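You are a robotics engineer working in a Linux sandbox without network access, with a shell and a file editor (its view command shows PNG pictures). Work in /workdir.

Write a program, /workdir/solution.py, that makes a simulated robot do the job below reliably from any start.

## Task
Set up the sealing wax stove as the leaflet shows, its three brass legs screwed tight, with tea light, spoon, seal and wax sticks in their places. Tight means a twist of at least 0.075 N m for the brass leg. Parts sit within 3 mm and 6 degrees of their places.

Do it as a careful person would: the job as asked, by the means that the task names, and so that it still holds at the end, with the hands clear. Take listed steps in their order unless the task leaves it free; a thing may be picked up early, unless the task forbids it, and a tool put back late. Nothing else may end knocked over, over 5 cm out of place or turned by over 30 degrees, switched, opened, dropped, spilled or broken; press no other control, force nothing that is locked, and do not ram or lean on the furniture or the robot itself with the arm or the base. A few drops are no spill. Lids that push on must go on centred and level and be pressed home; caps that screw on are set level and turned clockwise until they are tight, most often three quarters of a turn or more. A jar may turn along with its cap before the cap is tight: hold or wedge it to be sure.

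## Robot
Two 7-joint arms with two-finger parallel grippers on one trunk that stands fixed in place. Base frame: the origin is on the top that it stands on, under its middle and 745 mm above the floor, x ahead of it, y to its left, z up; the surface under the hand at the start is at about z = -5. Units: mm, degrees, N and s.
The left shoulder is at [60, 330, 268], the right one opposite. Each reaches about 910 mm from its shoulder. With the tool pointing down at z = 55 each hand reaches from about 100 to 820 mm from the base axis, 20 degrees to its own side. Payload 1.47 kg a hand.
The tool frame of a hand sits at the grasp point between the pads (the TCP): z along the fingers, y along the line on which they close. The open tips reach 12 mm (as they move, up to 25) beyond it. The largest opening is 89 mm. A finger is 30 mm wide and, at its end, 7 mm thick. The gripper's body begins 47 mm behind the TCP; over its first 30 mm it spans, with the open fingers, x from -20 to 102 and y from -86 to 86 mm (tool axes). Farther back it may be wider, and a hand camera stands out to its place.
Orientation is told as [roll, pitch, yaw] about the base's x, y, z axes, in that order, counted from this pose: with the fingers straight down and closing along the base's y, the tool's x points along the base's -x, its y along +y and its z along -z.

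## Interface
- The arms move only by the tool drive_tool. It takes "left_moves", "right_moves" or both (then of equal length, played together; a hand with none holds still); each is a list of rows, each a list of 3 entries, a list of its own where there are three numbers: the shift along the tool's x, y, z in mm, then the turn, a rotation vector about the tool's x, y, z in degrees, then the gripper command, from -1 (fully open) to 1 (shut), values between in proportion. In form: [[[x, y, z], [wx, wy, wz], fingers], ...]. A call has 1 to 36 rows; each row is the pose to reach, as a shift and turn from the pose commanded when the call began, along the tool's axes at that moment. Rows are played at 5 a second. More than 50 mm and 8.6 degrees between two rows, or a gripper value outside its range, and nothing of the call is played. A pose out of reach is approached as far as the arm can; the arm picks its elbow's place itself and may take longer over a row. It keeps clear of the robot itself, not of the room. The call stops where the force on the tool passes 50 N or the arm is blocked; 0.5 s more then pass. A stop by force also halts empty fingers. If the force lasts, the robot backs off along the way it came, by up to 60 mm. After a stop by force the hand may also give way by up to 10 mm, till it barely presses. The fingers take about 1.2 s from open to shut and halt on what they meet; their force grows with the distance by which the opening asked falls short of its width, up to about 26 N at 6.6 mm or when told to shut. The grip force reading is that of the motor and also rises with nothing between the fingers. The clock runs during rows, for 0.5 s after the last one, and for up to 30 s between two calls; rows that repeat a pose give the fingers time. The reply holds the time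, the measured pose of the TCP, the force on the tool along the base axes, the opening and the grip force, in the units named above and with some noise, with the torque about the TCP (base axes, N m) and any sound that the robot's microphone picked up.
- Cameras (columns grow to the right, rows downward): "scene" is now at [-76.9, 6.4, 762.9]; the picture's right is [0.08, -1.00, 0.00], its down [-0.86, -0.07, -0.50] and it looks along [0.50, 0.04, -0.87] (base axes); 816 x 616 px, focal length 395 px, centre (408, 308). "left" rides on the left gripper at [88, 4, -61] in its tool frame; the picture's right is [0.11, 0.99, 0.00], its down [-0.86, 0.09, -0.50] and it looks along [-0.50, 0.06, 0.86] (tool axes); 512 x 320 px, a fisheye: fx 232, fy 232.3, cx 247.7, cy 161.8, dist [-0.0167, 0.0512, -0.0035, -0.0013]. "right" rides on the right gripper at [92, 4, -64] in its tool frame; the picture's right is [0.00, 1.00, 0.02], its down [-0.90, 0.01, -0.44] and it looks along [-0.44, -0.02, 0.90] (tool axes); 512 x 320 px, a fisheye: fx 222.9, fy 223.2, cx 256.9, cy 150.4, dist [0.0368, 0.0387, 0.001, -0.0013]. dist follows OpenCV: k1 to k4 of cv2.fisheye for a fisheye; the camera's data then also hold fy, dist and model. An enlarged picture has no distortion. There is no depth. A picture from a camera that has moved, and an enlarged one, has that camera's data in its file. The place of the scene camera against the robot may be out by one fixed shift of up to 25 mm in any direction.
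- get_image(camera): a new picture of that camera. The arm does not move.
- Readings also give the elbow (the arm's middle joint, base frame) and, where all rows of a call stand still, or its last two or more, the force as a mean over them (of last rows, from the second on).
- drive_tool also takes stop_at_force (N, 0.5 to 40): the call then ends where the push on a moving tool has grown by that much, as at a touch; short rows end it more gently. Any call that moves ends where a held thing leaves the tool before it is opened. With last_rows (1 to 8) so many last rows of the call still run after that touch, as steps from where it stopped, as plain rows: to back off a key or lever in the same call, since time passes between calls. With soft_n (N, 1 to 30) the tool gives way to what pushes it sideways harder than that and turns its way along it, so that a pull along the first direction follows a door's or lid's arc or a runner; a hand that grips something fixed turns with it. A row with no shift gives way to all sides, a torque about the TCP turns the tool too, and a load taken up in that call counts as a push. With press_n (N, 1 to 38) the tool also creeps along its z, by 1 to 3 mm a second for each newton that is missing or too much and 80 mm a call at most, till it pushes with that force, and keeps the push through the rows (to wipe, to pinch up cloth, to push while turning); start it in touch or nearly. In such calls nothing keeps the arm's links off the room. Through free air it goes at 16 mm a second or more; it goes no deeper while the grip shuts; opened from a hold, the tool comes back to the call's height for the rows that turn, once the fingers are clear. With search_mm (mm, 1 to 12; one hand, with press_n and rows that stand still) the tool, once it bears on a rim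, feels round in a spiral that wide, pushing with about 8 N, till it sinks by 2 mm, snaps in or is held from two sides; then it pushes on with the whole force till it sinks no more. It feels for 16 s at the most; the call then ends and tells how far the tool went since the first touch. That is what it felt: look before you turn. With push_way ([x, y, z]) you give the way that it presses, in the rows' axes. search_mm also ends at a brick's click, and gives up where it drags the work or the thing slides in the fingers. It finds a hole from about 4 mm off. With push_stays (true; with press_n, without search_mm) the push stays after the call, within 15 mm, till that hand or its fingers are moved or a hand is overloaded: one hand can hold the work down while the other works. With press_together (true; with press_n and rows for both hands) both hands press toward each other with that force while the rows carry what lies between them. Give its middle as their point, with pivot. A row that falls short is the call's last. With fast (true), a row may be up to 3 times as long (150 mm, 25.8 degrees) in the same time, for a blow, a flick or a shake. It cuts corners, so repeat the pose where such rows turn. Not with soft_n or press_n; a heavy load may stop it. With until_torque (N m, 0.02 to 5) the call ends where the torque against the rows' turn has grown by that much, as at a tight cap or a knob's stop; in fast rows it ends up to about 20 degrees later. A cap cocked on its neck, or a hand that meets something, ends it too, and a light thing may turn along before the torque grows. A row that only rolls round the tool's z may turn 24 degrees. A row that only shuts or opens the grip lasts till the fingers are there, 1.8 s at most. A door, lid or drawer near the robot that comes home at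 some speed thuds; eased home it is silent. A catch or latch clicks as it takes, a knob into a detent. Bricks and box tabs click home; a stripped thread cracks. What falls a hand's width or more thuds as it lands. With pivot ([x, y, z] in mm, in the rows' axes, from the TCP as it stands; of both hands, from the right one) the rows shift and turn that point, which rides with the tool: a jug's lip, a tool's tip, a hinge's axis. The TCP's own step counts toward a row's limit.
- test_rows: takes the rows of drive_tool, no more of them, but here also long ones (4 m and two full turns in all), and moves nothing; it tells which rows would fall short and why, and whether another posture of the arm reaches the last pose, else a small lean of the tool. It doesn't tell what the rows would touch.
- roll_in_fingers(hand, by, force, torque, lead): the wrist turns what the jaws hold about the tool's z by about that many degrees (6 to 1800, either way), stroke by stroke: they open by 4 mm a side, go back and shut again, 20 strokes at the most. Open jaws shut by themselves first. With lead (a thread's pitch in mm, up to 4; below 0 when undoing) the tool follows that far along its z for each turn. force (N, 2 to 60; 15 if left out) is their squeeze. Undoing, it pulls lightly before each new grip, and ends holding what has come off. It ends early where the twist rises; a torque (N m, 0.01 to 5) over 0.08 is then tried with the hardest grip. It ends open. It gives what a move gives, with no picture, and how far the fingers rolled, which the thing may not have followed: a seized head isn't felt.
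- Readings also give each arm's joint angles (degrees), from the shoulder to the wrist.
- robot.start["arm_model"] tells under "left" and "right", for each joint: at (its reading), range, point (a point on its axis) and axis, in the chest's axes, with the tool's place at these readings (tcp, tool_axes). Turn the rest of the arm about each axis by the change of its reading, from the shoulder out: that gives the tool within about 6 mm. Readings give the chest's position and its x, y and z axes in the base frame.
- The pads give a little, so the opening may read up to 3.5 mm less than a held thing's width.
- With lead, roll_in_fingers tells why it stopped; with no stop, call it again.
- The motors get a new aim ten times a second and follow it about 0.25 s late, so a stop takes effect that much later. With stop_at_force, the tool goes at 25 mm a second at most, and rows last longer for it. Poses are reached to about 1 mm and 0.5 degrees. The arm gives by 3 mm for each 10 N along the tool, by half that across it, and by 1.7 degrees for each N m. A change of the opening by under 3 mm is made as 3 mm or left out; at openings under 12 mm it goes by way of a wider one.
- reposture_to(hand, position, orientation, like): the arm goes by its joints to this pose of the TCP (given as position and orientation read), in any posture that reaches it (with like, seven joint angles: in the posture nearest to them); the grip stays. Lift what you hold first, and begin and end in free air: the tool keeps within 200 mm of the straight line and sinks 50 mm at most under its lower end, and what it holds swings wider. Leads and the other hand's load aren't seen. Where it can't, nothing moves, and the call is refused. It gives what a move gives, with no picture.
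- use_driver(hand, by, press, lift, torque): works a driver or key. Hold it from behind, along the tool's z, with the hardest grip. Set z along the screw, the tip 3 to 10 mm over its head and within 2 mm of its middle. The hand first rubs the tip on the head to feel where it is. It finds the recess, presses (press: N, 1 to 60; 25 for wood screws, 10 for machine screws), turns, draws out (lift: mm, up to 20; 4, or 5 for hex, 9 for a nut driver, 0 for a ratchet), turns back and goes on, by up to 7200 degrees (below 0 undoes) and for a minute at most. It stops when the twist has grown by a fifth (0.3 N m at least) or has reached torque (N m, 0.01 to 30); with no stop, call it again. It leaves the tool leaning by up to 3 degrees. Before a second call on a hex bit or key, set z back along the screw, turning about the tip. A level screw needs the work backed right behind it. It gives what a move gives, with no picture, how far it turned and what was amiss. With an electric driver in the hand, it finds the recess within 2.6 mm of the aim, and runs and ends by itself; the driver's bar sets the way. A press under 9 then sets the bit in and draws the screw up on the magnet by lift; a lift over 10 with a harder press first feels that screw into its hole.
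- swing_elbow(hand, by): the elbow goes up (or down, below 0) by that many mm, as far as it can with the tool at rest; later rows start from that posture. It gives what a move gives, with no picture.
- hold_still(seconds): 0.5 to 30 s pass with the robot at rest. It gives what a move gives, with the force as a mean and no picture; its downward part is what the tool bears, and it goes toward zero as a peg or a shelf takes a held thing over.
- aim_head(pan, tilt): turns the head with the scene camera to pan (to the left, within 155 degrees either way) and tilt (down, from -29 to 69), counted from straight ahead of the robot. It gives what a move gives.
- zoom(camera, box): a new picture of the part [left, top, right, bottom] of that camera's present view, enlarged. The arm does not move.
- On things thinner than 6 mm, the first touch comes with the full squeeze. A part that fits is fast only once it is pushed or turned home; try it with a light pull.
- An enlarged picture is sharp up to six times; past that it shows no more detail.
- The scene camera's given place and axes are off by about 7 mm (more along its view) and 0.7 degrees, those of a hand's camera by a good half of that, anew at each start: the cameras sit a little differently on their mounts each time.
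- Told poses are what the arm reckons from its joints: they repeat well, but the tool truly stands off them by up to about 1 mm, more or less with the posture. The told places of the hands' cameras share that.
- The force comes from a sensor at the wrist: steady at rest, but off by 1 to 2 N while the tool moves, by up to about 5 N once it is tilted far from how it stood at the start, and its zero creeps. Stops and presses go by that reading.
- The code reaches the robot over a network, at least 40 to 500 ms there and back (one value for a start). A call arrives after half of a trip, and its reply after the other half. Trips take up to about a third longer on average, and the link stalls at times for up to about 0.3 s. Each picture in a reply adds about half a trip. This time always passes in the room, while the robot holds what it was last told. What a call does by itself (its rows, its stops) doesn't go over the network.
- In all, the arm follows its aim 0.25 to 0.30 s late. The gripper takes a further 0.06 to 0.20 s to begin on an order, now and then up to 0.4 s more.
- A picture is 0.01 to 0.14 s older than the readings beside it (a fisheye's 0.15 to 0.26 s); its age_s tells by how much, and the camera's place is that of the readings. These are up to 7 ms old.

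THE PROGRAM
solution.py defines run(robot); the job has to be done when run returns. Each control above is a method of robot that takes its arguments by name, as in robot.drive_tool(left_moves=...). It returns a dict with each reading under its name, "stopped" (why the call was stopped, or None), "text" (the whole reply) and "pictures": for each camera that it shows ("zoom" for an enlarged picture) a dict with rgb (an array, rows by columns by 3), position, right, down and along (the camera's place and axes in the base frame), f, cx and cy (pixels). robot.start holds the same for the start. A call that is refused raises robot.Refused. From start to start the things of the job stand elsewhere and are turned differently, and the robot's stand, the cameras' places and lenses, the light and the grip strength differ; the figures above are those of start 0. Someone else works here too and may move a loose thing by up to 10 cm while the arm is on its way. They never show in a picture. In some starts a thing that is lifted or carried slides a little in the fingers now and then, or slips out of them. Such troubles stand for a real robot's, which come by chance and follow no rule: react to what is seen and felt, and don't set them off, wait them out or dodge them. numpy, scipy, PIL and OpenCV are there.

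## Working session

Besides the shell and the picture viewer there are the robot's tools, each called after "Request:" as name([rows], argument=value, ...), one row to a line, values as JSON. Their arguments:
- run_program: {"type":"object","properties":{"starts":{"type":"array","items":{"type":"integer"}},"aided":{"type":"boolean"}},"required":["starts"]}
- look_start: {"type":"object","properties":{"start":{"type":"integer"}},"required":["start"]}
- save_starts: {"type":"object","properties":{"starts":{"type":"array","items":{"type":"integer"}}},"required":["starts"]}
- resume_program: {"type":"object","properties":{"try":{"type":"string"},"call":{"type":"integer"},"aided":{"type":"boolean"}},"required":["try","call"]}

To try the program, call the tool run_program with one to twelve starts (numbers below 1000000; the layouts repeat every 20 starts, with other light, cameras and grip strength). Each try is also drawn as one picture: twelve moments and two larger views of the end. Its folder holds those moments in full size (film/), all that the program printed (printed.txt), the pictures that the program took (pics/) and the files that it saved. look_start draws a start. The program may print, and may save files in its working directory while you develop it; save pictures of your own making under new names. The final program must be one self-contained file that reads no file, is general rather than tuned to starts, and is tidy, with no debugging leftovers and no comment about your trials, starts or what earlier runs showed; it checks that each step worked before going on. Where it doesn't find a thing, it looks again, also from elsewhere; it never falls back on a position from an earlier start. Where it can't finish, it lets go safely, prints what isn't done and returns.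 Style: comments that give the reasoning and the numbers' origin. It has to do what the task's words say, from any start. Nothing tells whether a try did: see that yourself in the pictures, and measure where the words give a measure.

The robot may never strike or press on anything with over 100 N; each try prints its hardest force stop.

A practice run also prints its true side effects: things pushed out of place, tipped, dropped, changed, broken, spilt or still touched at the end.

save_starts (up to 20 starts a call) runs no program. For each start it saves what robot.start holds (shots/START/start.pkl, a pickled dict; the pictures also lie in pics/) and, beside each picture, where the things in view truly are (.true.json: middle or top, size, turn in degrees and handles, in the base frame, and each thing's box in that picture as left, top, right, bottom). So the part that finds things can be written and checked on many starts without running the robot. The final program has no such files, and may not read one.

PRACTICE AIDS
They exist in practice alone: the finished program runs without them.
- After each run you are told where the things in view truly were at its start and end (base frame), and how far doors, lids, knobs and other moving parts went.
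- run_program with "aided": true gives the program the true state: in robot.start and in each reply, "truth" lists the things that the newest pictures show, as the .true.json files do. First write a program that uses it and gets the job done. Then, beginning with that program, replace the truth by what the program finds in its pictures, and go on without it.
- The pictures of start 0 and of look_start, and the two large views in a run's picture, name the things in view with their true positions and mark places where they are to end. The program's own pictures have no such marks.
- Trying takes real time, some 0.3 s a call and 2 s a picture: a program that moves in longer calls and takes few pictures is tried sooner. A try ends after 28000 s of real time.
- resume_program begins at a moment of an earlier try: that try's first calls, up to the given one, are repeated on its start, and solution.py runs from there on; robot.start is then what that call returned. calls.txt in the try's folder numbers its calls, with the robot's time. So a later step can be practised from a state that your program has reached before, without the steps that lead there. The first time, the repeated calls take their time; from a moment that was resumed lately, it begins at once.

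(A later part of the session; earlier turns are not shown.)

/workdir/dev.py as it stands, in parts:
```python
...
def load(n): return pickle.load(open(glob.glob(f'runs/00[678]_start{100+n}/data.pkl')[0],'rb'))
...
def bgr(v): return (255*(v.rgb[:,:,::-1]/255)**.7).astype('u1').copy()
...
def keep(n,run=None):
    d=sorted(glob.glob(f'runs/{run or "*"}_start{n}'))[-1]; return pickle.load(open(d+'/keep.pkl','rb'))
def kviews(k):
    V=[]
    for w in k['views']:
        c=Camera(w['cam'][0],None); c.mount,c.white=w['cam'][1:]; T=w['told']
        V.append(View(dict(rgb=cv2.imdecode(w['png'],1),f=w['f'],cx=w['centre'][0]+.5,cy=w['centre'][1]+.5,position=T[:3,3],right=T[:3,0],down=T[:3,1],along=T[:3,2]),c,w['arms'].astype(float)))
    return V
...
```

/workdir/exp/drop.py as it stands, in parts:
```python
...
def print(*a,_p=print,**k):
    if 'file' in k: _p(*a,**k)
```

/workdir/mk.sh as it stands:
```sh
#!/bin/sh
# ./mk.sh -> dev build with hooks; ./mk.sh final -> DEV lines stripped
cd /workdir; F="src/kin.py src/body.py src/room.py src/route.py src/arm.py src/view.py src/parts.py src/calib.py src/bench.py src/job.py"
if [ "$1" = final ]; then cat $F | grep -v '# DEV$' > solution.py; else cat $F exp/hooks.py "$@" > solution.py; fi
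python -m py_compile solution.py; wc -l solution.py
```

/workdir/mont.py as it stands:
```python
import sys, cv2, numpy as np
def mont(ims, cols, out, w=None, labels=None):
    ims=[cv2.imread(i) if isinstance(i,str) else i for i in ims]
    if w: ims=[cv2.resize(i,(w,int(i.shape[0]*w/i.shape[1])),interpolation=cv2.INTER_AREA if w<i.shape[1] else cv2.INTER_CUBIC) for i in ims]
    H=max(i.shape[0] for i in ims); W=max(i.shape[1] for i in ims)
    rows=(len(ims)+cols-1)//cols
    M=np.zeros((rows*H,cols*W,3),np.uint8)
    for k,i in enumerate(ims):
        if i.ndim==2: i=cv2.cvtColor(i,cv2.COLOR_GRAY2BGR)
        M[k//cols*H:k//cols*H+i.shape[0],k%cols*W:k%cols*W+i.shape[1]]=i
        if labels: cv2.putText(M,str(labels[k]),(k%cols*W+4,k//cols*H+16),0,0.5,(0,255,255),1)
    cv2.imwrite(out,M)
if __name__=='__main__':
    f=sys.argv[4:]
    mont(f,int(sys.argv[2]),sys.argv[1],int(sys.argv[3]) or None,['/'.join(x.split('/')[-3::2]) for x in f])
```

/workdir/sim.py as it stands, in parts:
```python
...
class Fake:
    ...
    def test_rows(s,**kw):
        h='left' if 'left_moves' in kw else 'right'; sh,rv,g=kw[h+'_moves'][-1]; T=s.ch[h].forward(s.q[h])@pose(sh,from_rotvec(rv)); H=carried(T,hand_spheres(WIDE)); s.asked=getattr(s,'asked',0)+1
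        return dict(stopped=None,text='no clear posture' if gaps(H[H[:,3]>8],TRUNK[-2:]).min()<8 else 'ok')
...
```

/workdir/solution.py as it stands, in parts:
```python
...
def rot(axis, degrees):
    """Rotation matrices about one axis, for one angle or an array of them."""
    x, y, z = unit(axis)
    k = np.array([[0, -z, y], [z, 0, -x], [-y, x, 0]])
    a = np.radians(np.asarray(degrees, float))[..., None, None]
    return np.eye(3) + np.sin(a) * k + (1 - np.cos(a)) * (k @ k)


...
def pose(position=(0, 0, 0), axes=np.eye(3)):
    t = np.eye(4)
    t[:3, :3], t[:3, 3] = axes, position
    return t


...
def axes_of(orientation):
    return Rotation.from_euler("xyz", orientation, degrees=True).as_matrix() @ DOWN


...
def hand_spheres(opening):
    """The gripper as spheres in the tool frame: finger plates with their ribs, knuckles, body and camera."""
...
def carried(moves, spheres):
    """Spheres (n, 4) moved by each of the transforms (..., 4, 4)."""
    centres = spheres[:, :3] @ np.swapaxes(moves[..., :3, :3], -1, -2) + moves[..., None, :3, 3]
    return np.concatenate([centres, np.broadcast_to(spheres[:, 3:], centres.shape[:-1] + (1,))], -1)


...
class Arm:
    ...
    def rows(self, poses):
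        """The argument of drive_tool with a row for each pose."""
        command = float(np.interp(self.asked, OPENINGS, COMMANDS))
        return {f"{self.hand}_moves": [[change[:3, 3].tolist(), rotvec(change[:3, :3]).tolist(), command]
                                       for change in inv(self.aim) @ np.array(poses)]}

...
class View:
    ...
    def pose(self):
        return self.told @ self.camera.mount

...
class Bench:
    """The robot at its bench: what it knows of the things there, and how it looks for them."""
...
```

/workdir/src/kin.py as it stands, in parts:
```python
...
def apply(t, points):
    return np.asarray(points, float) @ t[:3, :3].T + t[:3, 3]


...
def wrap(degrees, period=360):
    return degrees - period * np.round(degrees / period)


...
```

```bash
cd /workdir; grep -n "^#" runs/028_start415/log.txt | grep -v " base \|line up\|grip change\|true slide\|oracle\|calib\|felt\|twist\|short of\| held \|found [tsrb][epetl]" | cut -c1-200 | head -70; grep -c oracle runs/028_start4*/log.txt | tr '\n' ' '; grep -h oracle runs/028_start4*/log.txt | sed 's/.*\] //; s/[0-9.-]\+/N/g' | sort | uniq -c | sort -rn | cut -c1-170 | head
```

```text
27:#46 [3] found brass leg 0.87 [155.1 245.3  -1.7] tilt 90.0 err [ 0.1 -0.7  0.3] tt 90
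29:#46 [5] found brass leg 0.83 [237.5  37.9   9.8] tilt 90.0 err [-0.5 -0.1 -0.2] tt 90
32:#46 [8] found brass leg 0.62 [222.7 340.3  -1.8] tilt 90.1 err [  5.7   5.3 -11.8] tt 90
59:#72 [12] found brass leg 0.87 [155.1 245.3  -1.7] tilt 90.0 err [ 0.1 -0.7  0.3] tt 90
62:#72 [15] found brass leg 0.77 [235.8  38.    9.8] tilt 90.0 err [-1.2 -0.  -0.2] tt 90
64:#72 [17] found brass leg 0.61 [222.1 338.8  -1.7] tilt 90.1 err [  5.1   4.8 -11.7] tt 90
69:#81 [18] locate brass leg 0.75 [155.5 245.8  -1.7] tilt 90.4 err [ 0.5 -0.2  0.3] tt 90
87:#98 choice 0 76.23
88:#98 pick brass leg left [164.59 249.74  21.59] [ 0.   45.43 23.41] open 30.36 q [101.63  62.41 -98.99 154.36  48.99 109.75 152.5 ]
94:#105 [19] near brass leg 0.03 [155.5 245.8  -1.7] tilt 90.4 err [ 77.5 -12.2   0.3] tt 90
97:#107 TROUBLE the brass leg is no longer where it was
102:#112 gone brass leg
103:#118 [20] found brass leg 0.86 [ 78.2 257.3  -1.7] tilt 90.0 err [ 0.2 -0.7  0.3] tt 90
108:#126 [21] locate brass leg 0.86 [236.4  38.4  10.2] tilt 89.1 err [-0.6  0.4  0.2] tt 90
109:#126 choice 0 None
110:#126 choice 1 69.41
111:#126 pick brass leg left [236.18  31.39  29.49] [  0.     0.93 -91.76] open 22.36 q [ 59.51 -12.15   0.27 150.62  -0.66  42.31 148.5 ]
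116:#132 [22] near brass leg 0.83 [236.4  39.5  10.2] tilt 89.1 err [-0.6  1.5  0.2] tt 90
123:#138 put brass leg False [451.3  118.43  29.19] [  0.   0. -80.] open 30.36 q [ 25.07   8.39   3.35 133.02  -0.79  38.59 129.  ]
144:#161 [24] locate brass leg 0.83 [449.8 124.7   9.7] tilt 90.1 err [-1.2 -0.3 -0.3] tt 90
145:#161 choice 0 74.02
146:#161 pick brass leg left [446.96 140.65  30.44] [ -0.    60.06 100.12] open 30.36 q [  -8.38    8.61    5.5   146.03   81.87   59.45 -150.5 ]
151:#167 [25] near brass leg 0.89 [450.3 124.1   9.7] tilt 90.1 err [-0.7 -0.9 -0.3] tt 90
158:#173 put brass leg False [383.87 185.55  44.76] [ -0. -30. 160.] open 30.36 q [ 18.97  12.99   4.29 122.63   0.78  74.36   3.  ]
178:#195 [27] locate brass leg 0.74 [364.4 192.8  28.6] tilt 0.1 err [-0.6 -0.2  0.6] tt 0
179:#195 choice 0 47.44
180:#195 pick brass leg left [364.39 192.81  46.95] [ 0.09 -0.1  26.84] open 30.36 q [  24.81  -20.26   -0.42  151.     -0.38   49.27 -128.5 ]
185:#201 [28] near brass leg 0.81 [364.5 192.4  28.6] tilt 0.1 err [-0.5 -0.6  0.6] tt 0
192:#207 put brass leg True [344.67  54.4   68.  ] [ -0.    -0.   149.59] open 30.36 q [  5.85 -10.85  37.53 138.49   8.56  50.47   7.  ]
234:#253 [30] locate brass leg 0.80 [216.6 334.2  10. ] tilt 91.1 err [-0.4  0.2 -0. ] tt 90
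235:#253 choice 0 68.65
236:#253 pick brass leg left [231.4  326.75  30.36] [  0.    61.12 -26.73] open 30.36 q [ 52.11  20.35 -35.84 133.01  -1.82  90.23 165.5 ]
242:#260 [31] near brass leg 0.88 [216.8 334.1  10. ] tilt 91.1 err [-0.2  0.1 -0. ] tt 90
249:#266 put brass leg False [355.15 185.74  44.76] [ -0. -30. 160.] open 30.36 q [ 26.43   8.63  -1.92 128.54   2.64  72.78   3.  ]
269:#288 [33] locate brass leg 0.74 [335.6 193.1  28.6] tilt 0.1 err [-0.4  0.1  0.6] tt 0
270:#288 choice 0 35.34
271:#288 pick brass leg left [335.54 193.08  46.95] [  0.09   0.08 -95.25] open 30.36 q [ 26.78 -26.2   -0.24 155.68  -0.28  50.46 111.5 ]
275:#293 [34] near brass leg 0.81 [335.5 193.2  28.6] tilt 0.1 err [-0.5  0.2  0.6] tt 0
282:#299 put brass leg True [286.74  54.89  68.  ] [ -0.    -0.   149.57] open 30.36 q [ 51.9  -16.42  -1.32 146.13  -0.48  50.29  20.5 ]
330:#351 [36] locate brass leg 0.77 [ 79.3 257.8  -1.5] tilt 91.2 err [ 1.3 -0.2  0.5] tt 90
331:#351 choice 0 None
334:#353 choice 1 180.48
335:#353 pick brass leg left [ 83.19 246.14  16.97] [ -2.93  64.97 -75.9 ] open 67.71 q [  19.04   21.94   51.67  145.14  -10.69   87.8  -167.  ]
341:#358 TROUBLE the left hand's way down is blocked
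350:#371 [37] locate brass leg 0.73 [ 79.  257.8  -1.5] tilt 91.1 err [ 1.  -0.2  0.5] tt 90
351:#371 choice 0 None
358:#377 choice 1 237.82
359:#377 pick brass leg left [ 82.48 247.69  17.93] [ -2.24  59.98 -75.22] open 67.71 q [143.63  19.46 -67.94 149.03  12.48  85.7  164.  ]
363:#380 replan [ 11.6  -3.1 -30.7 151.4   7.2  97.6 132.3] [143.63  19.46 -67.94 149.03  12.48  85.7  164.  ]
366:#382 replan [ 22.1   1.5 -19.5 150.9   7.9  94.9 140.2] [143.63  19.46 -67.94 149.03  12.48  85.7  164.  ]
368:#383 replan [ 22.1   1.5 -19.5 150.9   7.9  94.9 140.2] [143.63  19.46 -67.94 149.03  12.48  85.7  164.  ]
370:#384 replan [ 22.1   1.5 -19.5 150.9   7.9  94.9 140.2] [143.63  19.46 -67.94 149.03  12.48  85.7  164.  ]
372:#385 replan [ 22.1   1.5 -19.5 150.9   7.9  94.9 140.2] [143.63  19.46 -67.94 149.03  12.48  85.7  164.  ]
373:#385 TROUBLE the left arm does not keep to its way
381:#397 [38] locate brass leg 0.73 [ 79.2 257.9  -1.5] tilt 91.2 err [ 1.2 -0.1  0.5] tt 90
382:#397 choice 0 None
390:#404 choice 1 297.18
391:#404 pick brass leg left [ 82.67 247.86  17.98] [ -2.49  59.98 -75.35] open 67.71 q [   3.3    18.64   67.21  149.14  -11.1    85.3  -167.  ]
397:#409 TROUBLE the left hand's way down is blocked
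405:#421 [39] locate brass leg 0.72 [ 78.6 258.1  -1.6] tilt 90.6 err [0.6 0.1 0.4] tt 90
406:#421 choice 0 None
415:#429 choice 1 334.08
416:#429 pick brass leg left [ 82.16 246.29  16.78] [ -1.41  64.99 -75.52] open 67.71 q [  21.63   21.3    50.33  145.24  -10.32   87.59 -167.  ]
424:#436 TROUBLE the left hand's way down is blocked
432:#448 [40] locate brass leg 0.73 [ 78.2 258.1  -1.6] tilt 90.7 err [0.2 0.1 0.4] tt 90
433:#448 choice 0 None
445:#459 choice 1 386.01
446:#459 pick brass leg left [ 52.36 244.    23.21] [ -20.53   42.44 -178.67] open 18.86 q [127.69 -16.93   5.41 164.08 -11.19  77.82 148.5 ]
455:#467 TROUBLE the left hand's way down is blocked
467:#483 [41] locate brass leg 0.84 [ 78.8 257.5  -1.6] tilt 89.9 err [ 0.8 -0.5  0.4] tt 90
runs/028_start401/log.txt:37 runs/028_start403/log.txt:68 runs/028_start406/log.txt:56 runs/028_start408/log.txt:107 runs/028_start409/log.txt:18 runs/028_start411/log.txt:2 runs/028_start412/log.txt:72 runs/028_start413/log.txt:88 runs/028_start414/log.txt:78 runs/028_start415/log.txt:75 runs/028_start416/log.txt:166 runs/028_start419/log.txt:189     714 every row is in reach
     85 d fall short: row N (row N: the arm would meet the robot's body; short by N mm and N degrees; another posture of the arm reaches the last pose)
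     66 degrees about the base axes)
     25 d fall short: row N (row N: the arm would meet the robot's body; short by N mm and N degrees; no clear posture reaches the last pose from here)
     17 ld fall short: row N (row N: the arm would meet the robot's body; short by N mm and N degrees; another posture of the arm reaches the last pose)
     11 ort: row N (row N: joint N, N at its end (N is at the shoulder); short by N mm and N degrees; another posture of the arm reaches the last pose)
     10 uld fall short: row N (row N: the arm would meet the robot's body; short by N mm and N degrees; another posture of the arm reaches the last pose)
      9 ld fall short: row N (row N: the arm would meet the robot's body; short by N mm and N degrees; no clear posture reaches the last pose from here)
      7  short: row N (row N: joint N at its end (N is at the shoulder); short by N mm and N degrees; another posture of the arm reaches the last pose)
      6 uld fall short: row N (row N: the arm would meet the robot's body; short by N mm and N degrees; no clear posture reaches the last pose from here)
```

```bash
cd /workdir && python - <<'EOF'
from dev import *
K=keep(415); print([(j,k['tag']) for j,k in enumerate(K) if k['tag']=='locate'][-6:])
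k=[k for k in K if k['tag']=='locate'][-1]; V=kviews(k); mont([bgr(v) for v in V],2,'pics/m.png',512); print(k['at'],k['s'])
EOF
```

```text
[(39, 'locate'), (40, 'locate'), (41, 'locate'), (42, 'locate'), (43, 'locate'), (44, 'locate')]
[[ -0.05   0.28   0.96  54.26]
 [  0.22  -0.93   0.29 250.5 ]
 [  0.97   0.23  -0.02  -0.95]
 [  0.     0.     0.     1.  ]] 0.9575538746914751
```

View /workdir/pics/m.png

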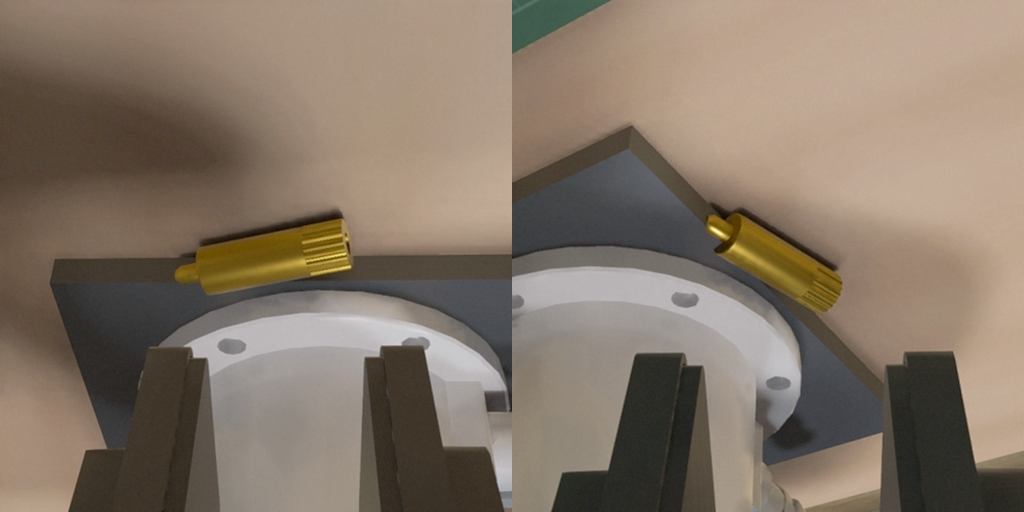

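```bash
cd /workdir && sed -n '332,341p;383,397p;416,424p;446,455p' runs/028_start415/log.txt | cut -c1-290; grep -n "pick\|TROUBLE" runs/028_start415/log.txt | tail -9 | cut -c1-200; grep -h "about the base axes" runs/028_start4*/log.txt | head -2 | cut -c1-300
```

```text
#352 oracle left [ 83.19 246.14  16.97] [ -2.93  64.97 -75.9 ] ld fall short: row 1 (row 1: the arm would meet the robot's body; short by 37.0 mm and 25.0 degrees; another posture of the arm reaches the last pose)
#353 oracle left [ 82.73 247.73  17.97] [ -2.48  59.98 -75.39] ld fall short: row 1 (row 1: the arm would meet the robot's body; short by 41.0 mm and 28.0 degrees; another posture of the arm reaches the last pose)
#353 choice 1 180.48
#353 pick brass leg left [ 83.19 246.14  16.97] [ -2.93  64.97 -75.9 ] open 67.71 q [  19.04   21.94   51.67  145.14  -10.69   87.8  -167.  ]
    354 drive l 901.6 [206.5, 168.7, 175.6] [0.1, -18.0, 149.8] F [0.0, 0.1, 0.2] [-0.02, 0.01, 0.01] w 68.0 0.0 q7 12.2   
    355 drive l 908.8 [165.4, 205.8, 106.8] [45.4, -13.5, 39.3] F [-0.1, -0.3, 0.4] [-0.02, -0.03, -0.02] w 68.0 0.3 q7 -75.2   
    356 drive l 915.9 [94.5, 211.3, 76.8] [-3.3, 65.1, -76.3] F [-0.9, -0.3, -0.4] [0.08, -0.05, -0.12] w 68.0 0.1 q7 -174.9   
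    357 drive l 918.8 [86.0, 239.5, 43.8] [-3.3, 65.2, -76.2] F [-0.9, -0.7, -0.2] [0.07, -0.06, -0.14] w 68.0 0.1 q7 -173.2  ["left hand out of reach, approached as far as the arm can: row 7 (row 7: the arm would meet the robot's body; s"] 
    358 drive l 920.6 [93.9, 211.8, 76.8] [-3.0, 64.9, -75.9] F [-0.6, -0.2, -0.5] [0.07, -0.02, -0.08] w 68.0 0.1 q7 -174.8   
#358 TROUBLE the left hand's way down is blocked
#398 oracle left [ 47.11 242.11  21.25] [-27.29  55.64 173.41] d fall short: row 1 (row 1: the arm would meet the robot's body; short by 100.0 mm and 35.0 degrees; no clear posture reaches the last pose from here)
#399 oracle left [ 53.83 243.43  23.66] [ -20.33   41.87 -177.42] ld fall short: row 1 (row 1: the arm would meet the robot's body; short by 93.0 mm and 29.0 degrees; no clear posture reaches the last pose from here)
#400 oracle left [ 82.67 247.86  17.98] [ -2.49  59.98 -75.35] every row is in reach
    401 repos l 996.4 [326.1, 216.2, 247.4] [0.2, -9.0, 171.1] F [0.2, 0.0, 0.2] [-0.01, 0.04, 0.0] w 68.0 0.0 q7 12.9 dq 1  
    402 repos l 998.1 [410.4, 329.9, 325.5] [0.1, 0.1, -167.3] F [0.4, 0.1, -0.1] [-0.02, 0.07, 0.0] w 68.0 0.0 q7 12.5 dq 0  
#403 oracle right [ 82.67 247.86  17.98] [ -2.49  59.98 -75.35] every row is in reach
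#404 oracle left [ 46.41 242.44  19.33] [-27.29  55.64 173.41] d fall short: row 1 (row 1: the arm would meet the robot's body; short by 219.0 mm and 27.0 degrees; no clear posture reaches the last pose from here)
#404 choice 1 297.18
#404 pick brass leg left [ 82.67 247.86  17.98] [ -2.49  59.98 -75.35] open 67.71 q [   3.3    18.64   67.21  149.14  -11.1    85.3  -167.  ]
    405 drive l 1000.3 [410.2, 329.8, 325.3] [0.1, 0.1, -167.4] F [0.1, -0.1, -0.2] [0.0, 0.03, 0.0] w 68.0 0.1 q7 12.5   
    406 drive l 1008.5 [297.3, 128.5, 155.0] [34.5, 5.6, 33.2] F [-0.5, -0.2, 0.1] [0.02, -0.06, -0.05] w 68.0 0.1 q7 -103.4   
    407 drive l 1015.0 [92.5, 215.0, 81.2] [-2.0, 59.9, -75.1] F [-0.7, -0.6, -0.2] [0.07, -0.06, -0.12] w 68.0 0.0 q7 -174.8   
    408 drive l 1017.7 [84.8, 239.1, 48.5] [-2.0, 59.9, -75.1] F [-1.0, -0.8, -0.4] [0.11, -0.07, -0.16] w 68.0 0.0 q7 -171.7  ["left hand out of reach, approached as far as the arm can: row 7 (row 7: the arm would meet the robot's body; s"] 
    409 drive l 1019.4 [93.7, 215.1, 80.8] [-2.9, 59.9, -75.8] F [-0.8, -0.1, -0.3] [0.03, -0.06, -0.11] w 68.0 0.2 q7 -175.3   
#409 TROUBLE the left hand's way down is blocked
#429 pick brass leg left [ 82.16 246.29  16.78] [ -1.41  64.99 -75.52] open 67.71 q [  21.63   21.3    50.33  145.24  -10.32   87.59 -167.  ]
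    430 drive l 1048.1 [410.5, 330.1, 325.9] [0.1, 0.0, -162.5] F [0.4, -0.7, -0.3] [0.09, 0.07, 0.0] w 68.0 0.1 q7 17.5   
    431 repos l 1050.5 [400.1, 175.4, 289.6] [0.3, 0.0, 145.6] F [0.3, 0.0, -0.2] [-0.01, 0.06, 0.0] w 68.0 0.1 q7 -10.1 dq 0  
    432 repos l 1052.2 [315.3, 33.0, 250.9] [-0.3, -0.1, 93.7] F [0.4, -0.6, -0.3] [0.08, 0.07, 0.01] w 68.0 0.1 q7 -36.8 dq 0  
    433 drive l 1058.5 [202.0, 113.4, 103.8] [36.6, 5.0, 16.1] F [-0.3, -0.6, -0.3] [0.09, -0.02, -0.05] w 68.0 0.0 q7 -102.7   
    434 drive l 1065.7 [92.5, 211.7, 76.6] [-1.5, 64.8, -75.5] F [-1.0, -0.5, -0.4] [0.07, -0.06, -0.15] w 68.0 0.1 q7 -175.2   
    435 drive l 1068.5 [84.1, 239.3, 43.2] [-1.5, 64.9, -75.5] F [-0.6, -0.7, -0.4] [0.09, -0.03, -0.1] w 68.0 0.0 q7 -173.5  ["left hand out of reach, approached as far as the arm can: row 7 (row 7: the arm would meet the robot's body; s"] 
    436 drive l 1070.2 [92.2, 211.2, 76.5] [-1.2, 65.1, -75.3] F [-0.7, -0.5, -0.7] [0.11, -0.03, -0.11] w 68.0 0.0 q7 -174.7   
#436 TROUBLE the left hand's way down is blocked
#459 pick brass leg left [ 52.36 244.    23.21] [ -20.53   42.44 -178.67] open 18.86 q [127.69 -16.93   5.41 164.08 -11.19  77.82 148.5 ]
    460 drive l 1107.1 [410.5, 330.6, 326.2] [-0.1, 0.0, -176.6] F [0.1, -0.2, 0.0] [0.03, 0.03, 0.0] w 19.3 0.1 q7 3.4   
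    461 repos l 1110.4 [292.8, 209.3, 259.1] [-20.1, -12.3, 158.0] F [0.7, -0.4, 0.2] [0.04, 0.1, 0.04] w 19.3 0.1 q7 15.0 dq 0  
    462 repos l 1112.0 [201.7, 201.6, 231.4] [-46.1, -15.3, 137.0] F [0.0, -0.9, -0.9] [0.18, -0.05, 0.06] w 19.3 0.1 q7 27.2 dq 1  
    463 drive l 1116.3 [177.2, 209.1, 245.5] [-73.7, -8.4, 113.4] F [0.1, -0.4, -1.4] [0.11, -0.18, 0.08] w 19.3 0.1 q7 32.9   
    464 repos l 1118.5 [105.1, 198.5, 156.1] [-52.4, 25.1, 131.4] F [0.2, -0.8, -1.2] [0.13, -0.12, 0.12] w 19.3 0.1 q7 92.2 dq 3  
    465 drive l 1124.0 [29.0, 225.6, 93.0] [-20.5, 42.5, -178.8] F [0.2, -1.0, -1.1] [0.16, -0.08, 0.12] w 19.3 0.0 q7 140.1   
    466 drive l 1126.2 [42.7, 233.4, 64.0] [-20.5, 42.5, -178.8] F [0.6, -0.8, -0.9] [0.14, -0.03, 0.12] w 19.3 0.1 q7 143.2  ["left hand out of reach, approached as far as the arm can: row 5 (row 5: the arm would meet the robot's body; s"] 
    467 drive l 1127.9 [28.6, 224.8, 92.9] [-20.4, 42.4, -178.8] F [0.3, -0.6, -1.2] [0.13, -0.08, 0.09] w 19.3 0.0 q7 140.6   
#467 TROUBLE the left hand's way down is blocked
455:#467 TROUBLE the left hand's way down is blocked
482:#495 pick brass leg left [ 81.58 247.24  17.82] [  0.17  60.   -74.43] open 67.71 q [   7.83   17.07   64.79  149.12  -10.22   84.98 -167.  ]
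488:#500 TROUBLE the left hand's way down is blocked
513:#526 pick brass leg left [ 83.01 246.08  16.91] [ -2.42  64.98 -75.51] open 67.71 q [  19.77   21.72   51.15  145.15  -10.51   87.72 -167.  ]
521:#533 TROUBLE the left hand's way down is blocked
541:#554 pick brass leg left [ 52.98 243.79  23.08] [ -20.58   42.59 -178.5 ] open 18.86 q [127.14 -16.71   5.75 164.01 -11.2   77.79 148.5 ]
563:#570 TROUBLE the left arm does not keep to its way
591:#598 pick brass leg left [ 46.89 242.16  21.19] [-27.33  55.69 173.23] open 18.86 q [132.45   2.68   7.04 154.56 -13.46  82.12 157.  ]
593:#599 TROUBLE no clear way for the left arm
#94 oracle left [157.5  252.31  35.5 ] [ -0.   -28.42  91.02]  mm and 1.0 degrees; no clear posture reaches the last pose from here; it does with the tool turned by [0.0, -13.0, -7.0] degrees about the base axes)
#516 oracle left [ 138.77 -247.05   29.65] [   0.    -27.93 -174.51] mm and 1.0 degrees; no clear posture reaches the last pose from here; it does with the tool turned by [-26.0, -3.0, 14.0] degrees about the base axes)
```

```bash
cd /workdir && grep "ang" runs/025_start234/log.txt | cut -c1-80; grep -h "^#" runs/02[34]_start234/log.txt | cut -c1-140 | head -40; cat exp/e1.py | grep -n test_rows | head -3
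```

```text
#320 ang -90 z 1 pitch 60 w 20 r 130
#320 ang -90 z 1 pitch 45 w 20 r 55.47
#320 ang -90 z 1 pitch 60 w 68 r 130
#320 ang -90 z 30 pitch 60 w 20 r 130
#320 ang -90 z 30 pitch 45 w 20 r 56.88
#320 ang -90 z 80 pitch 60 w 20 r 86.41
#320 ang -90 z 80 pitch 45 w 20 r 111.72
#320 ang -60 z 1 pitch 60 w 20 r 75.16
#320 ang -60 z 1 pitch 45 w 20 r 62.50
#320 ang -60 z 1 pitch 60 w 68 r 80.78
#320 ang -60 z 30 pitch 60 w 20 r 76.56
#320 ang -60 z 30 pitch 45 w 20 r 65.31
#320 ang -60 z 80 pitch 60 w 20 r 66.72
#320 ang -60 z 80 pitch 45 w 20 r 86.41
#320 ang -45 z 1 pitch 60 w 20 r 80.78
#320 ang -45 z 1 pitch 45 w 20 r 66.72
#320 ang -45 z 1 pitch 60 w 68 r 83.59
#320 ang -45 z 30 pitch 60 w 20 r 80.78
#320 ang -45 z 30 pitch 45 w 20 r 68.12
#320 ang -45 z 80 pitch 60 w 20 r 70.94
#320 ang -45 z 80 pitch 45 w 20 r 62.50
#316 CRASH Traceback (most recent call last):
#316 END [True, False, True, False, False, False, False, False, False] cpu 0.09
#316 CRASH Traceback (most recent call last):
#316 END [True, False, True, False, False, False, False, False, False] cpu 0.10
29:    print(robot.test_rows(left_moves=[[[0,0,100],[0,0,0],1],[[0,0,800],[0,0,0],1]]))
```

Request:
save_starts(starts=[415,303,301])

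```text
shots/415: start.pkl, pics/000_scene.true.json, pics/000_right.true.json, pics/000_left.true.json
shots/303: start.pkl, pics/000_scene.true.json, pics/000_right.true.json, pics/000_left.true.json
shots/301: start.pkl, pics/000_scene.true.json, pics/000_right.true.json, pics/000_left.true.json
```

```bash
cd /workdir && cp solution.py old/solution_028.py && cat > exp/_t.py <<'EOF'

def run(robot):
    import time
    b=Bench(robot); out=[]; t0=time.time(); rng=np.random.default_rng(int(robot.start['pictures']['left']['rgb'].sum()))
    def ok(T):
        for a in b.arms:
            t=robot.test_rows(**a.rows([T]))['text']
            if 'no clear posture' not in t: return True
        return False
    while time.time()-t0<900 and len(out)<160:
        mast=rng.random()<.3; c=np.array([0,0,0.]) if mast else np.array([60,330,0.])
        ang=rng.uniform(-110,110) if mast else rng.uniform(-150,10); pitch=rng.uniform(20,72); yaw=rng.choice([0,rng.uniform(-90,90)]); roll=rng.choice([0,rng.uniform(-30,30)]); z=rng.choice([-6,-6,15,40]); flip=180*(pitch<45 and rng.random()<.5)
        u=rot(Z,ang)@X; R=axes_of([0,pitch,ang+yaw])@rot(X,roll)@rot(Z,flip); lo,hi=30,158; s=carried(pose(axes=R),hand_spheres(20))
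        T=lambda r: pose(c+u*r+Z*(z-(s[:,2]-s[:,3]).min()),R)
        if not ok(T(hi+40)): continue
        hi+=40
        for _ in range(7):
            m=(lo+hi)/2
            if ok(T(m)): hi=m
            else: lo=m
        out.append((mast,ang,pitch,yaw,roll,z,flip,hi,T((hi+lo)/2)))
    pickle.dump(out,open('probe.pkl','wb')); print(len(out),time.time()-t0)
EOF
./mk.sh exp/_t.py
```

```text
2282 solution.py
```

Request:
run_program(starts=[420,421], aided=true)

```text
start 420: the program ran to its end; ended at 196 s after 1965 calls; force stops 0; side effects: none; picture: runs/030_start420/film.png
truly, at the start (base frame, mm): red wax stick middle [274.0, -246.0, 47.0], turned -91.0 degrees; blue wax stick middle [303.0, -191.0, 47.0], turned 164.0 degrees; tea light middle [526.0, 145.0, 15.0], turned 70.0 degrees; wooden stove ring middle [425.0, 332.0, 12.0], turned 74.0 degrees; melting spoon middle [391.0, -131.0, 20.0], turned -2.0 degrees; seal stamp middle [208.0, -198.0, 46.0], turned 1.0 degrees; brass leg middle [231.0, 273.0, 10.0], turned 170.0 degrees; brass leg middle [277.0, 126.0, 15.0], turned 58.0 degrees; brass leg middle [264.0, -38.0, 15.0], turned 82.0 degrees; leaflet middle [650.0, 1.0, 128.0], turned -96.0 degrees; marble stove base middle [362.0, 31.0, 50.0], turned -96.0 degrees; green project board middle [382.0, 29.0, 8.0], turned -96.0 degrees
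truly, at the end (base frame, mm): red wax stick middle [274.0, -246.0, 47.0], turned -91.0 degrees; blue wax stick middle [303.0, -191.0, 47.0], turned 164.0 degrees; tea light middle [526.0, 145.0, 15.0], turned 70.0 degrees; wooden stove ring middle [425.0, 332.0, 12.0], turned 74.0 degrees; melting spoon middle [391.0, -131.0, 20.0], turned -2.0 degrees; seal stamp middle [208.0, -198.0, 46.0], turned 1.0 degrees; brass leg middle [231.0, 273.0, 10.0], turned 170.0 degrees; brass leg middle [277.0, 126.0, 15.0], turned 58.0 degrees; brass leg middle [264.0, -38.0, 15.0], turned 82.0 degrees; leaflet middle [650.0, 1.0, 128.0], turned -96.0 degrees; marble stove base middle [362.0, 31.0, 50.0], turned -96.0 degrees; green project board middle [382.0, 29.0, 8.0], turned -96.0 degrees
160 644.1314117908478

start 421: the program ran to its end; ended at 462 s after 1967 calls; force stops 0; side effects: none; picture: runs/030_start421/film.png
truly, at the start (base frame, mm): red wax stick middle [249.0, -211.0, 39.0], turned 6.0 degrees; blue wax stick middle [247.0, -252.0, 39.0], turned 87.0 degrees; tea light middle [297.0, 175.0, 9.0], turned 55.0 degrees; wooden stove ring middle [466.0, 296.0, 6.0], turned -58.0 degrees; melting spoon middle [367.0, -174.0, 14.0], turned 116.0 degrees; seal stamp middle [207.0, 6.0, 38.0], turned 130.0 degrees; brass leg middle [253.0, 344.0, 2.0], turned 88.0 degrees; brass leg middle [231.0, 110.0, 8.0], turned -150.0 degrees; brass leg middle [170.0, 241.0, -3.0], turned 179.0 degrees; marble stove base middle [317.0, 11.0, 41.0], turned -93.0 degrees; green project board middle [335.0, 10.0, 2.0], turned -93.0 degrees; leaflet middle [609.0, -5.0, 123.0], turned -94.0 degrees
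truly, at the end (base frame, mm): red wax stick middle [249.0, -211.0, 39.0], turned 6.0 degrees; blue wax stick middle [247.0, -252.0, 39.0], turned 87.0 degrees; tea light middle [297.0, 175.0, 9.0], turned 55.0 degrees; wooden stove ring middle [466.0, 296.0, 6.0], turned -58.0 degrees; melting spoon middle [367.0, -174.0, 14.0], turned 116.0 degrees; seal stamp middle [207.0, 6.0, 38.0], turned 130.0 degrees; brass leg middle [253.0, 344.0, 2.0], turned 88.0 degrees; brass leg middle [231.0, 110.0, 8.0], turned -150.0 degrees; brass leg middle [170.0, 241.0, -3.0], turned 179.0 degrees; marble stove base middle [317.0, 11.0, 41.0], turned -93.0 degrees; green project board middle [335.0, 10.0, 2.0], turned -93.0 degrees; leaflet middle [609.0, -5.0, 123.0], turned -94.0 degrees
160 738.1146049499512
```

```bash
cd /workdir && ./mk.sh; cat > y14.py <<'EOF'
from dev import *
from scipy.optimize import least_squares
P=sum((pickle.load(open(f,'rb')) for f in glob.glob('runs/030_*/probe.pkl')),[])
for mast in (False,True):
    Q=[p for p in P if p[0]==mast and p[3]==0 and p[4]==0 and not p[6]]
    for p in sorted(Q,key=lambda p:(p[5],abs(wrap(p[1],90)) if not mast else abs(p[1]))):
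        c=np.array([0,0,0.]) if mast else np.array([60,330,0.]); u=rot(Z,p[1])@X; s=carried(p[8],hand_spheres(20)); tip=apply(p[8],[[16,0,25],[-16,0,25]])
        print(int(mast),'ang %4.0f pitch %2.0f z %2.0f tcp r %3.0f z %2.0f'%(p[1],p[2],p[5],p[7],p[8][2,3]),'tips r',((tip-c)@u).round(),'z',tip[:,2].round(),'cam r %.0f z %.0f'%((apply(p[8],[96,3,-75])-c)@u,apply(p[8],[96,3,-75])[2]))
EOF
python y14.py
```

```text
2260 solution.py
0 ang   -7 pitch 28 z -6 tcp r 128 z 22 tips r [102. 130.] z [ 8. -7.] cam r 78 z 134
0 ang   -8 pitch 36 z -6 tcp r 111 z 22 tips r [ 83. 109.] z [11. -7.] cam r 77 z 139
0 ang  -13 pitch 59 z -6 tcp r  77 z 19 tips r [47. 63.] z [20. -7.] cam r 91 z 140
0 ang  -15 pitch 45 z -6 tcp r  93 z 22 tips r [63. 86.] z [15. -7.] cam r 78 z 143
0 ang  -17 pitch 49 z -6 tcp r  85 z 21 tips r [55. 76.] z [17. -7.] cam r 78 z 143
0 ang  -18 pitch 59 z -6 tcp r  79 z 19 tips r [48. 65.] z [20. -7.] cam r 92 z 140
0 ang  -24 pitch 60 z -6 tcp r  79 z 19 tips r [48. 64.] z [20. -7.] cam r 95 z 140
0 ang  -27 pitch 45 z -6 tcp r  92 z 22 tips r [62. 85.] z [15. -7.] cam r 77 z 143
0 ang -118 pitch 29 z -6 tcp r 124 z 22 tips r [ 98. 126.] z [ 8. -7.] cam r 76 z 135
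0 ang  -61 pitch 58 z -6 tcp r  76 z 19 tips r [46. 62.] z [20. -7.] cam r 89 z 141
0 ang  -59 pitch 53 z -6 tcp r  77 z 20 tips r [47. 66.] z [18. -7.] cam r 80 z 142
0 ang -123 pitch 72 z -6 tcp r  96 z 22 tips r [66. 76.] z [30. -1.] cam r 136 z 137
0 ang -147 pitch 46 z -6 tcp r  93 z 22 tips r [63. 86.] z [16. -7.] cam r 79 z 143
0 ang -145 pitch 71 z -6 tcp r  98 z 22 tips r [69. 79.] z [29. -1.] cam r 138 z 137
0 ang -145 pitch 29 z -6 tcp r 126 z 22 tips r [ 99. 127.] z [ 8. -7.] cam r 78 z 135
0 ang  -35 pitch 56 z -6 tcp r  80 z 20 tips r [50. 68.] z [19. -7.] cam r 87 z 142
0 ang  -55 pitch 44 z -6 tcp r  89 z 22 tips r [60. 83.] z [15. -7.] cam r 71 z 142
0 ang  -39 pitch 49 z -6 tcp r  81 z 21 tips r [51. 72.] z [17. -7.] cam r 75 z 143
0 ang  -41 pitch 68 z -6 tcp r  75 z 17 tips r [45. 57.] z [23. -7.] cam r 108 z 134
0 ang  -49 pitch 38 z -6 tcp r 101 z 22 tips r [72. 98.] z [12. -7.] cam r 70 z 140
0 ang  -41 pitch 71 z -6 tcp r  85 z 21 tips r [56. 66.] z [28. -2.] cam r 124 z 136
0 ang -138 pitch 32 z -6 tcp r 121 z 22 tips r [ 93. 120.] z [10. -7.] cam r 77 z 137
0 ang  -47 pitch 25 z -6 tcp r 130 z 22 tips r [104. 133.] z [ 6. -7.] cam r 73 z 130
0 ang -136 pitch 49 z -6 tcp r  92 z 21 tips r [62. 82.] z [17. -7.] cam r 86 z 143
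0 ang    1 pitch 50 z 15 tcp r  86 z 42 tips r [56. 77.] z [38. 14.] cam r 82 z 164
0 ang   -3 pitch 54 z 15 tcp r  86 z 41 tips r [56. 75.] z [40. 14.] cam r 90 z 163
0 ang    7 pitch 51 z 15 tcp r  88 z 42 tips r [58. 78.] z [39. 14.] cam r 86 z 164
0 ang  -81 pitch 24 z 15 tcp r 127 z 43 tips r [102. 131.] z [27. 14.] cam r 70 z 151
0 ang   -9 pitch 48 z 15 tcp r  88 z 42 tips r [58. 79.] z [37. 14.] cam r 79 z 164
0 ang  -79 pitch 48 z 15 tcp r  82 z 42 tips r [53. 74.] z [38. 14.] cam r 74 z 164
0 ang  -72 pitch 47 z 15 tcp r  84 z 42 tips r [54. 76.] z [37. 14.] cam r 73 z 164
0 ang -128 pitch 40 z 15 tcp r 102 z 43 tips r [73. 97.] z [34. 14.] cam r 77 z 162
0 ang -139 pitch 26 z 15 tcp r 132 z 43 tips r [106. 135.] z [28. 14.] cam r 78 z 153
0 ang   -1 pitch 60 z 40 tcp r  85 z 65 tips r [55. 71.] z [66. 39.] cam r 101 z 186
0 ang  -85 pitch 65 z 40 tcp r  81 z 64 tips r [51. 65.] z [68. 39.] cam r 108 z 183
0 ang  -69 pitch 53 z 40 tcp r  84 z 67 tips r [54. 73.] z [64. 39.] cam r 85 z 188
0 ang  -67 pitch 64 z 40 tcp r  84 z 64 tips r [54. 68.] z [68. 39.] cam r 109 z 183
0 ang  -26 pitch 71 z 40 tcp r  86 z 68 tips r [57. 67.] z [75. 45.] cam r 126 z 183
0 ang -119 pitch 21 z 40 tcp r 138 z 68 tips r [113. 143.] z [50. 39.] cam r 74 z 172
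0 ang -141 pitch 61 z 40 tcp r 101 z 65 tips r [71. 86.] z [67. 39.] cam r 120 z 185
0 ang -130 pitch 61 z 40 tcp r  98 z 65 tips r [68. 83.] z [67. 39.] cam r 117 z 185
1 ang   24 pitch 69 z -6 tcp r  44 z 17 tips r [15. 26.] z [23. -7.] cam r 79 z 134
1 ang  -26 pitch 51 z -6 tcp r  44 z 21 tips r [14. 34.] z [18. -7.] cam r 42 z 143
1 ang   39 pitch 68 z -6 tcp r  44 z 17 tips r [15. 27.] z [23. -7.] cam r 77 z 134
1 ang   46 pitch 52 z -6 tcp r  44 z 21 tips r [14. 34.] z [18. -7.] cam r 44 z 142
1 ang   49 pitch 53 z -6 tcp r  46 z 20 tips r [15. 35.] z [18. -7.] cam r 47 z 142
1 ang   52 pitch 69 z -6 tcp r  46 z 17 tips r [16. 28.] z [23. -7.] cam r 80 z 134
1 ang   54 pitch 21 z -6 tcp r  82 z 22 tips r [58. 88.] z [ 4. -7.] cam r 19 z 126
1 ang   60 pitch 32 z -6 tcp r  60 z 22 tips r [33. 60.] z [10. -7.] cam r 19 z 137
1 ang   21 pitch 61 z 15 tcp r  46 z 40 tips r [15. 31.] z [42. 14.] cam r 64 z 160
1 ang  -46 pitch 64 z 15 tcp r  47 z 39 tips r [17. 31.] z [43. 14.] cam r 73 z 158
1 ang   49 pitch 50 z 15 tcp r  48 z 42 tips r [18. 39.] z [38. 14.] cam r 43 z 164
1 ang  109 pitch 41 z 15 tcp r  54 z 43 tips r [24. 48.] z [35. 14.] cam r 30 z 163
1 ang  109 pitch 37 z 40 tcp r  63 z 68 tips r [34. 60.] z [58. 39.] cam r 31 z 186
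```

```bash
cd /workdir && cat > y14.py <<'EOF'
from dev import *
from scipy.optimize import least_squares
P=sum((pickle.load(open(f,'rb')) for f in glob.glob('runs/030_*/probe.pkl')),[])
Q=[p for p in P if not p[0] and p[1]>-105]; T=np.array([p[8] for p in Q])
def sph(x): return np.array([[x[13],0,x[0],x[1]],[0,x[2],x[3],x[4]],[0,-x[2],x[3],x[4]],[x[5],0,x[6],x[7]],[0,x[9],x[10],x[11]],[0,-x[9],x[10],x[11]]])
def d(x,T):
    s=carried(T,sph(x)); return np.linalg.norm(np.stack([s[...,0]-60-x[12],s[...,1]-330,np.minimum(s[...,2]-x[8],0)],-1),axis=-1)-s[...,3]
best=None; rng=np.random.default_rng(0)
for i in range(60):
    x0=np.array([0,84,50,-60,80,90,-70,78,53,30,-10,70,0,0])+rng.normal(0,10,14)*(i>0)
    r=least_squares(lambda x:np.r_[d(x,T).min(1),.003*(x-x0)],x0,loss='soft_l1')
    if best is None or r.cost<best.cost: best=r
x=best.x; e=d(x,T); print(len(Q),sph(x),x[[8,12]],np.percentile(e.min(1),[0,5,25,50,75,95,100]),np.bincount(e.argmin(1)))
D=[([206.9, 315.9, 32.8],[27.8, 56.1, 127.2]),([206.7, 316.0, 30.9],[27.9, 56.8, 127.3]),([204.9, 325.1, 36.2],[30.0, 59.1, 130.5]),([202.0, 331.5, 30.7],[28.4, 56.7, 128.2]),([188.2, 354.5, 85.4],[-1.4, 60.7, 101.5]),([86.0, 239.5, 43.8],[-3.3, 65.2, -76.2]),([84.8, 239.1, 48.5],[-2.0, 59.9, -75.1]),([42.7, 233.4, 64.0],[-20.5, 42.5, -178.8]),([ 82.67,247.86,17.98],[ -2.49,59.98,-75.35])]
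print(d(x,np.array([pose(p,axes_of(o)) for p,o in D])).round())
B=[p for p in P if not p[0] and p[1]<=-105]; print(sorted((int(p[1]),int(d(x,p[8]).min())) for p in B)[::3])
EOF
python y14.py; grep "pick brass\|choice" runs/028_start419/log.txt | cut -c1-150 | head -20
```

```text
194 [[ -87.96    0.   -147.72   53.13]
 [   0.     71.65  -69.49   84.94]
 [   0.    -71.65  -69.49   84.94]
 [  77.98    0.    -86.45   87.19]
 [   0.     46.     -0.63   87.8 ]
 [   0.    -46.     -0.63   87.8 ]] [57.93 12.12] [-11.8   -4.39  -1.35  -0.02   1.56   7.07  46.83] [ 5  5  8 47 75 54]
[[128. -16. 122.  70.   8.  94.]
 [129. -16. 122.  69.   8.  94.]
 [133. -14. 122.  68.   4.  91.]
 [139. -12. 122.  68.   1.  90.]
 [154. -10. 114.  35. -15.  77.]
 [211.  80.  90.  50.  10.  21.]
 [210.  77.  88.  40.   9.  22.]
 [187. 111.  22.  42.  53. -20.]
 [204.  69.  80.  31.   9.  21.]]
[(-148, 27), (-145, 21), (-143, 22), (-142, 28), (-140, 28), (-138, 20), (-138, 39), (-136, 28), (-132, 37), (-130, 24), (-127, 18), (-124, 25), (-122, 16), (-119, 0), (-117, 9), (-116, 0), (-111, 18), (-106, 20)]
#81 choice 0 78.05
#81 pick brass leg right [198.67 110.74  36.36] [ 0.   44.23 50.84] open 29.83 q [  66.94   49.01   -2.08   67.64   11.85  106.51 -167.  ]
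#126 choice 0 39.30
#126 pick brass leg left [413.18 213.5   48.96] [  0.01  -0.1  -39.75] open 29.83 q [ 18.42 -12.62  -0.16 144.03  -0.01  48.5  158.5 ]
#184 choice 0 61.80
#184 pick brass leg left [208.58 192.3   33.09] [-0.   60.64  3.66] open 29.83 q [   5.66   16.65   11.46  132.53   15.91   89.36 -167.  ]
#218 choice 0 36.42
#218 pick brass leg left [325.8  120.66  48.96] [-0.05 -0.11  7.31] open 29.83 q [  37.98  -19.51    0.29  150.24    0.07   49.15 -134.5 ]
#279 choice 0 124.19
#319 choice 1 91.27
#319 pick brass leg left [207.59 308.07  26.24] [ 20.59  42.62 117.57] open 21.83 q [ -43.51  -23.26   -4.4   169.35   28.25   73.78 -135.5 ]
#356 choice 0 45.98
#356 pick brass leg left [383.17 150.27  48.96] [ -0.01  -0.13 152.69] open 29.83 q [ 27.93 -12.83   1.14 144.16   0.33  48.8    1.5 ]
#412 choice 0 67.98
#464 choice 0 58.74
#513 choice 0 59.64
#611 choice 0 36.39
#685 choice 0 49.85
#726 choice 0 38.48
#802 choice 0 79.05
```

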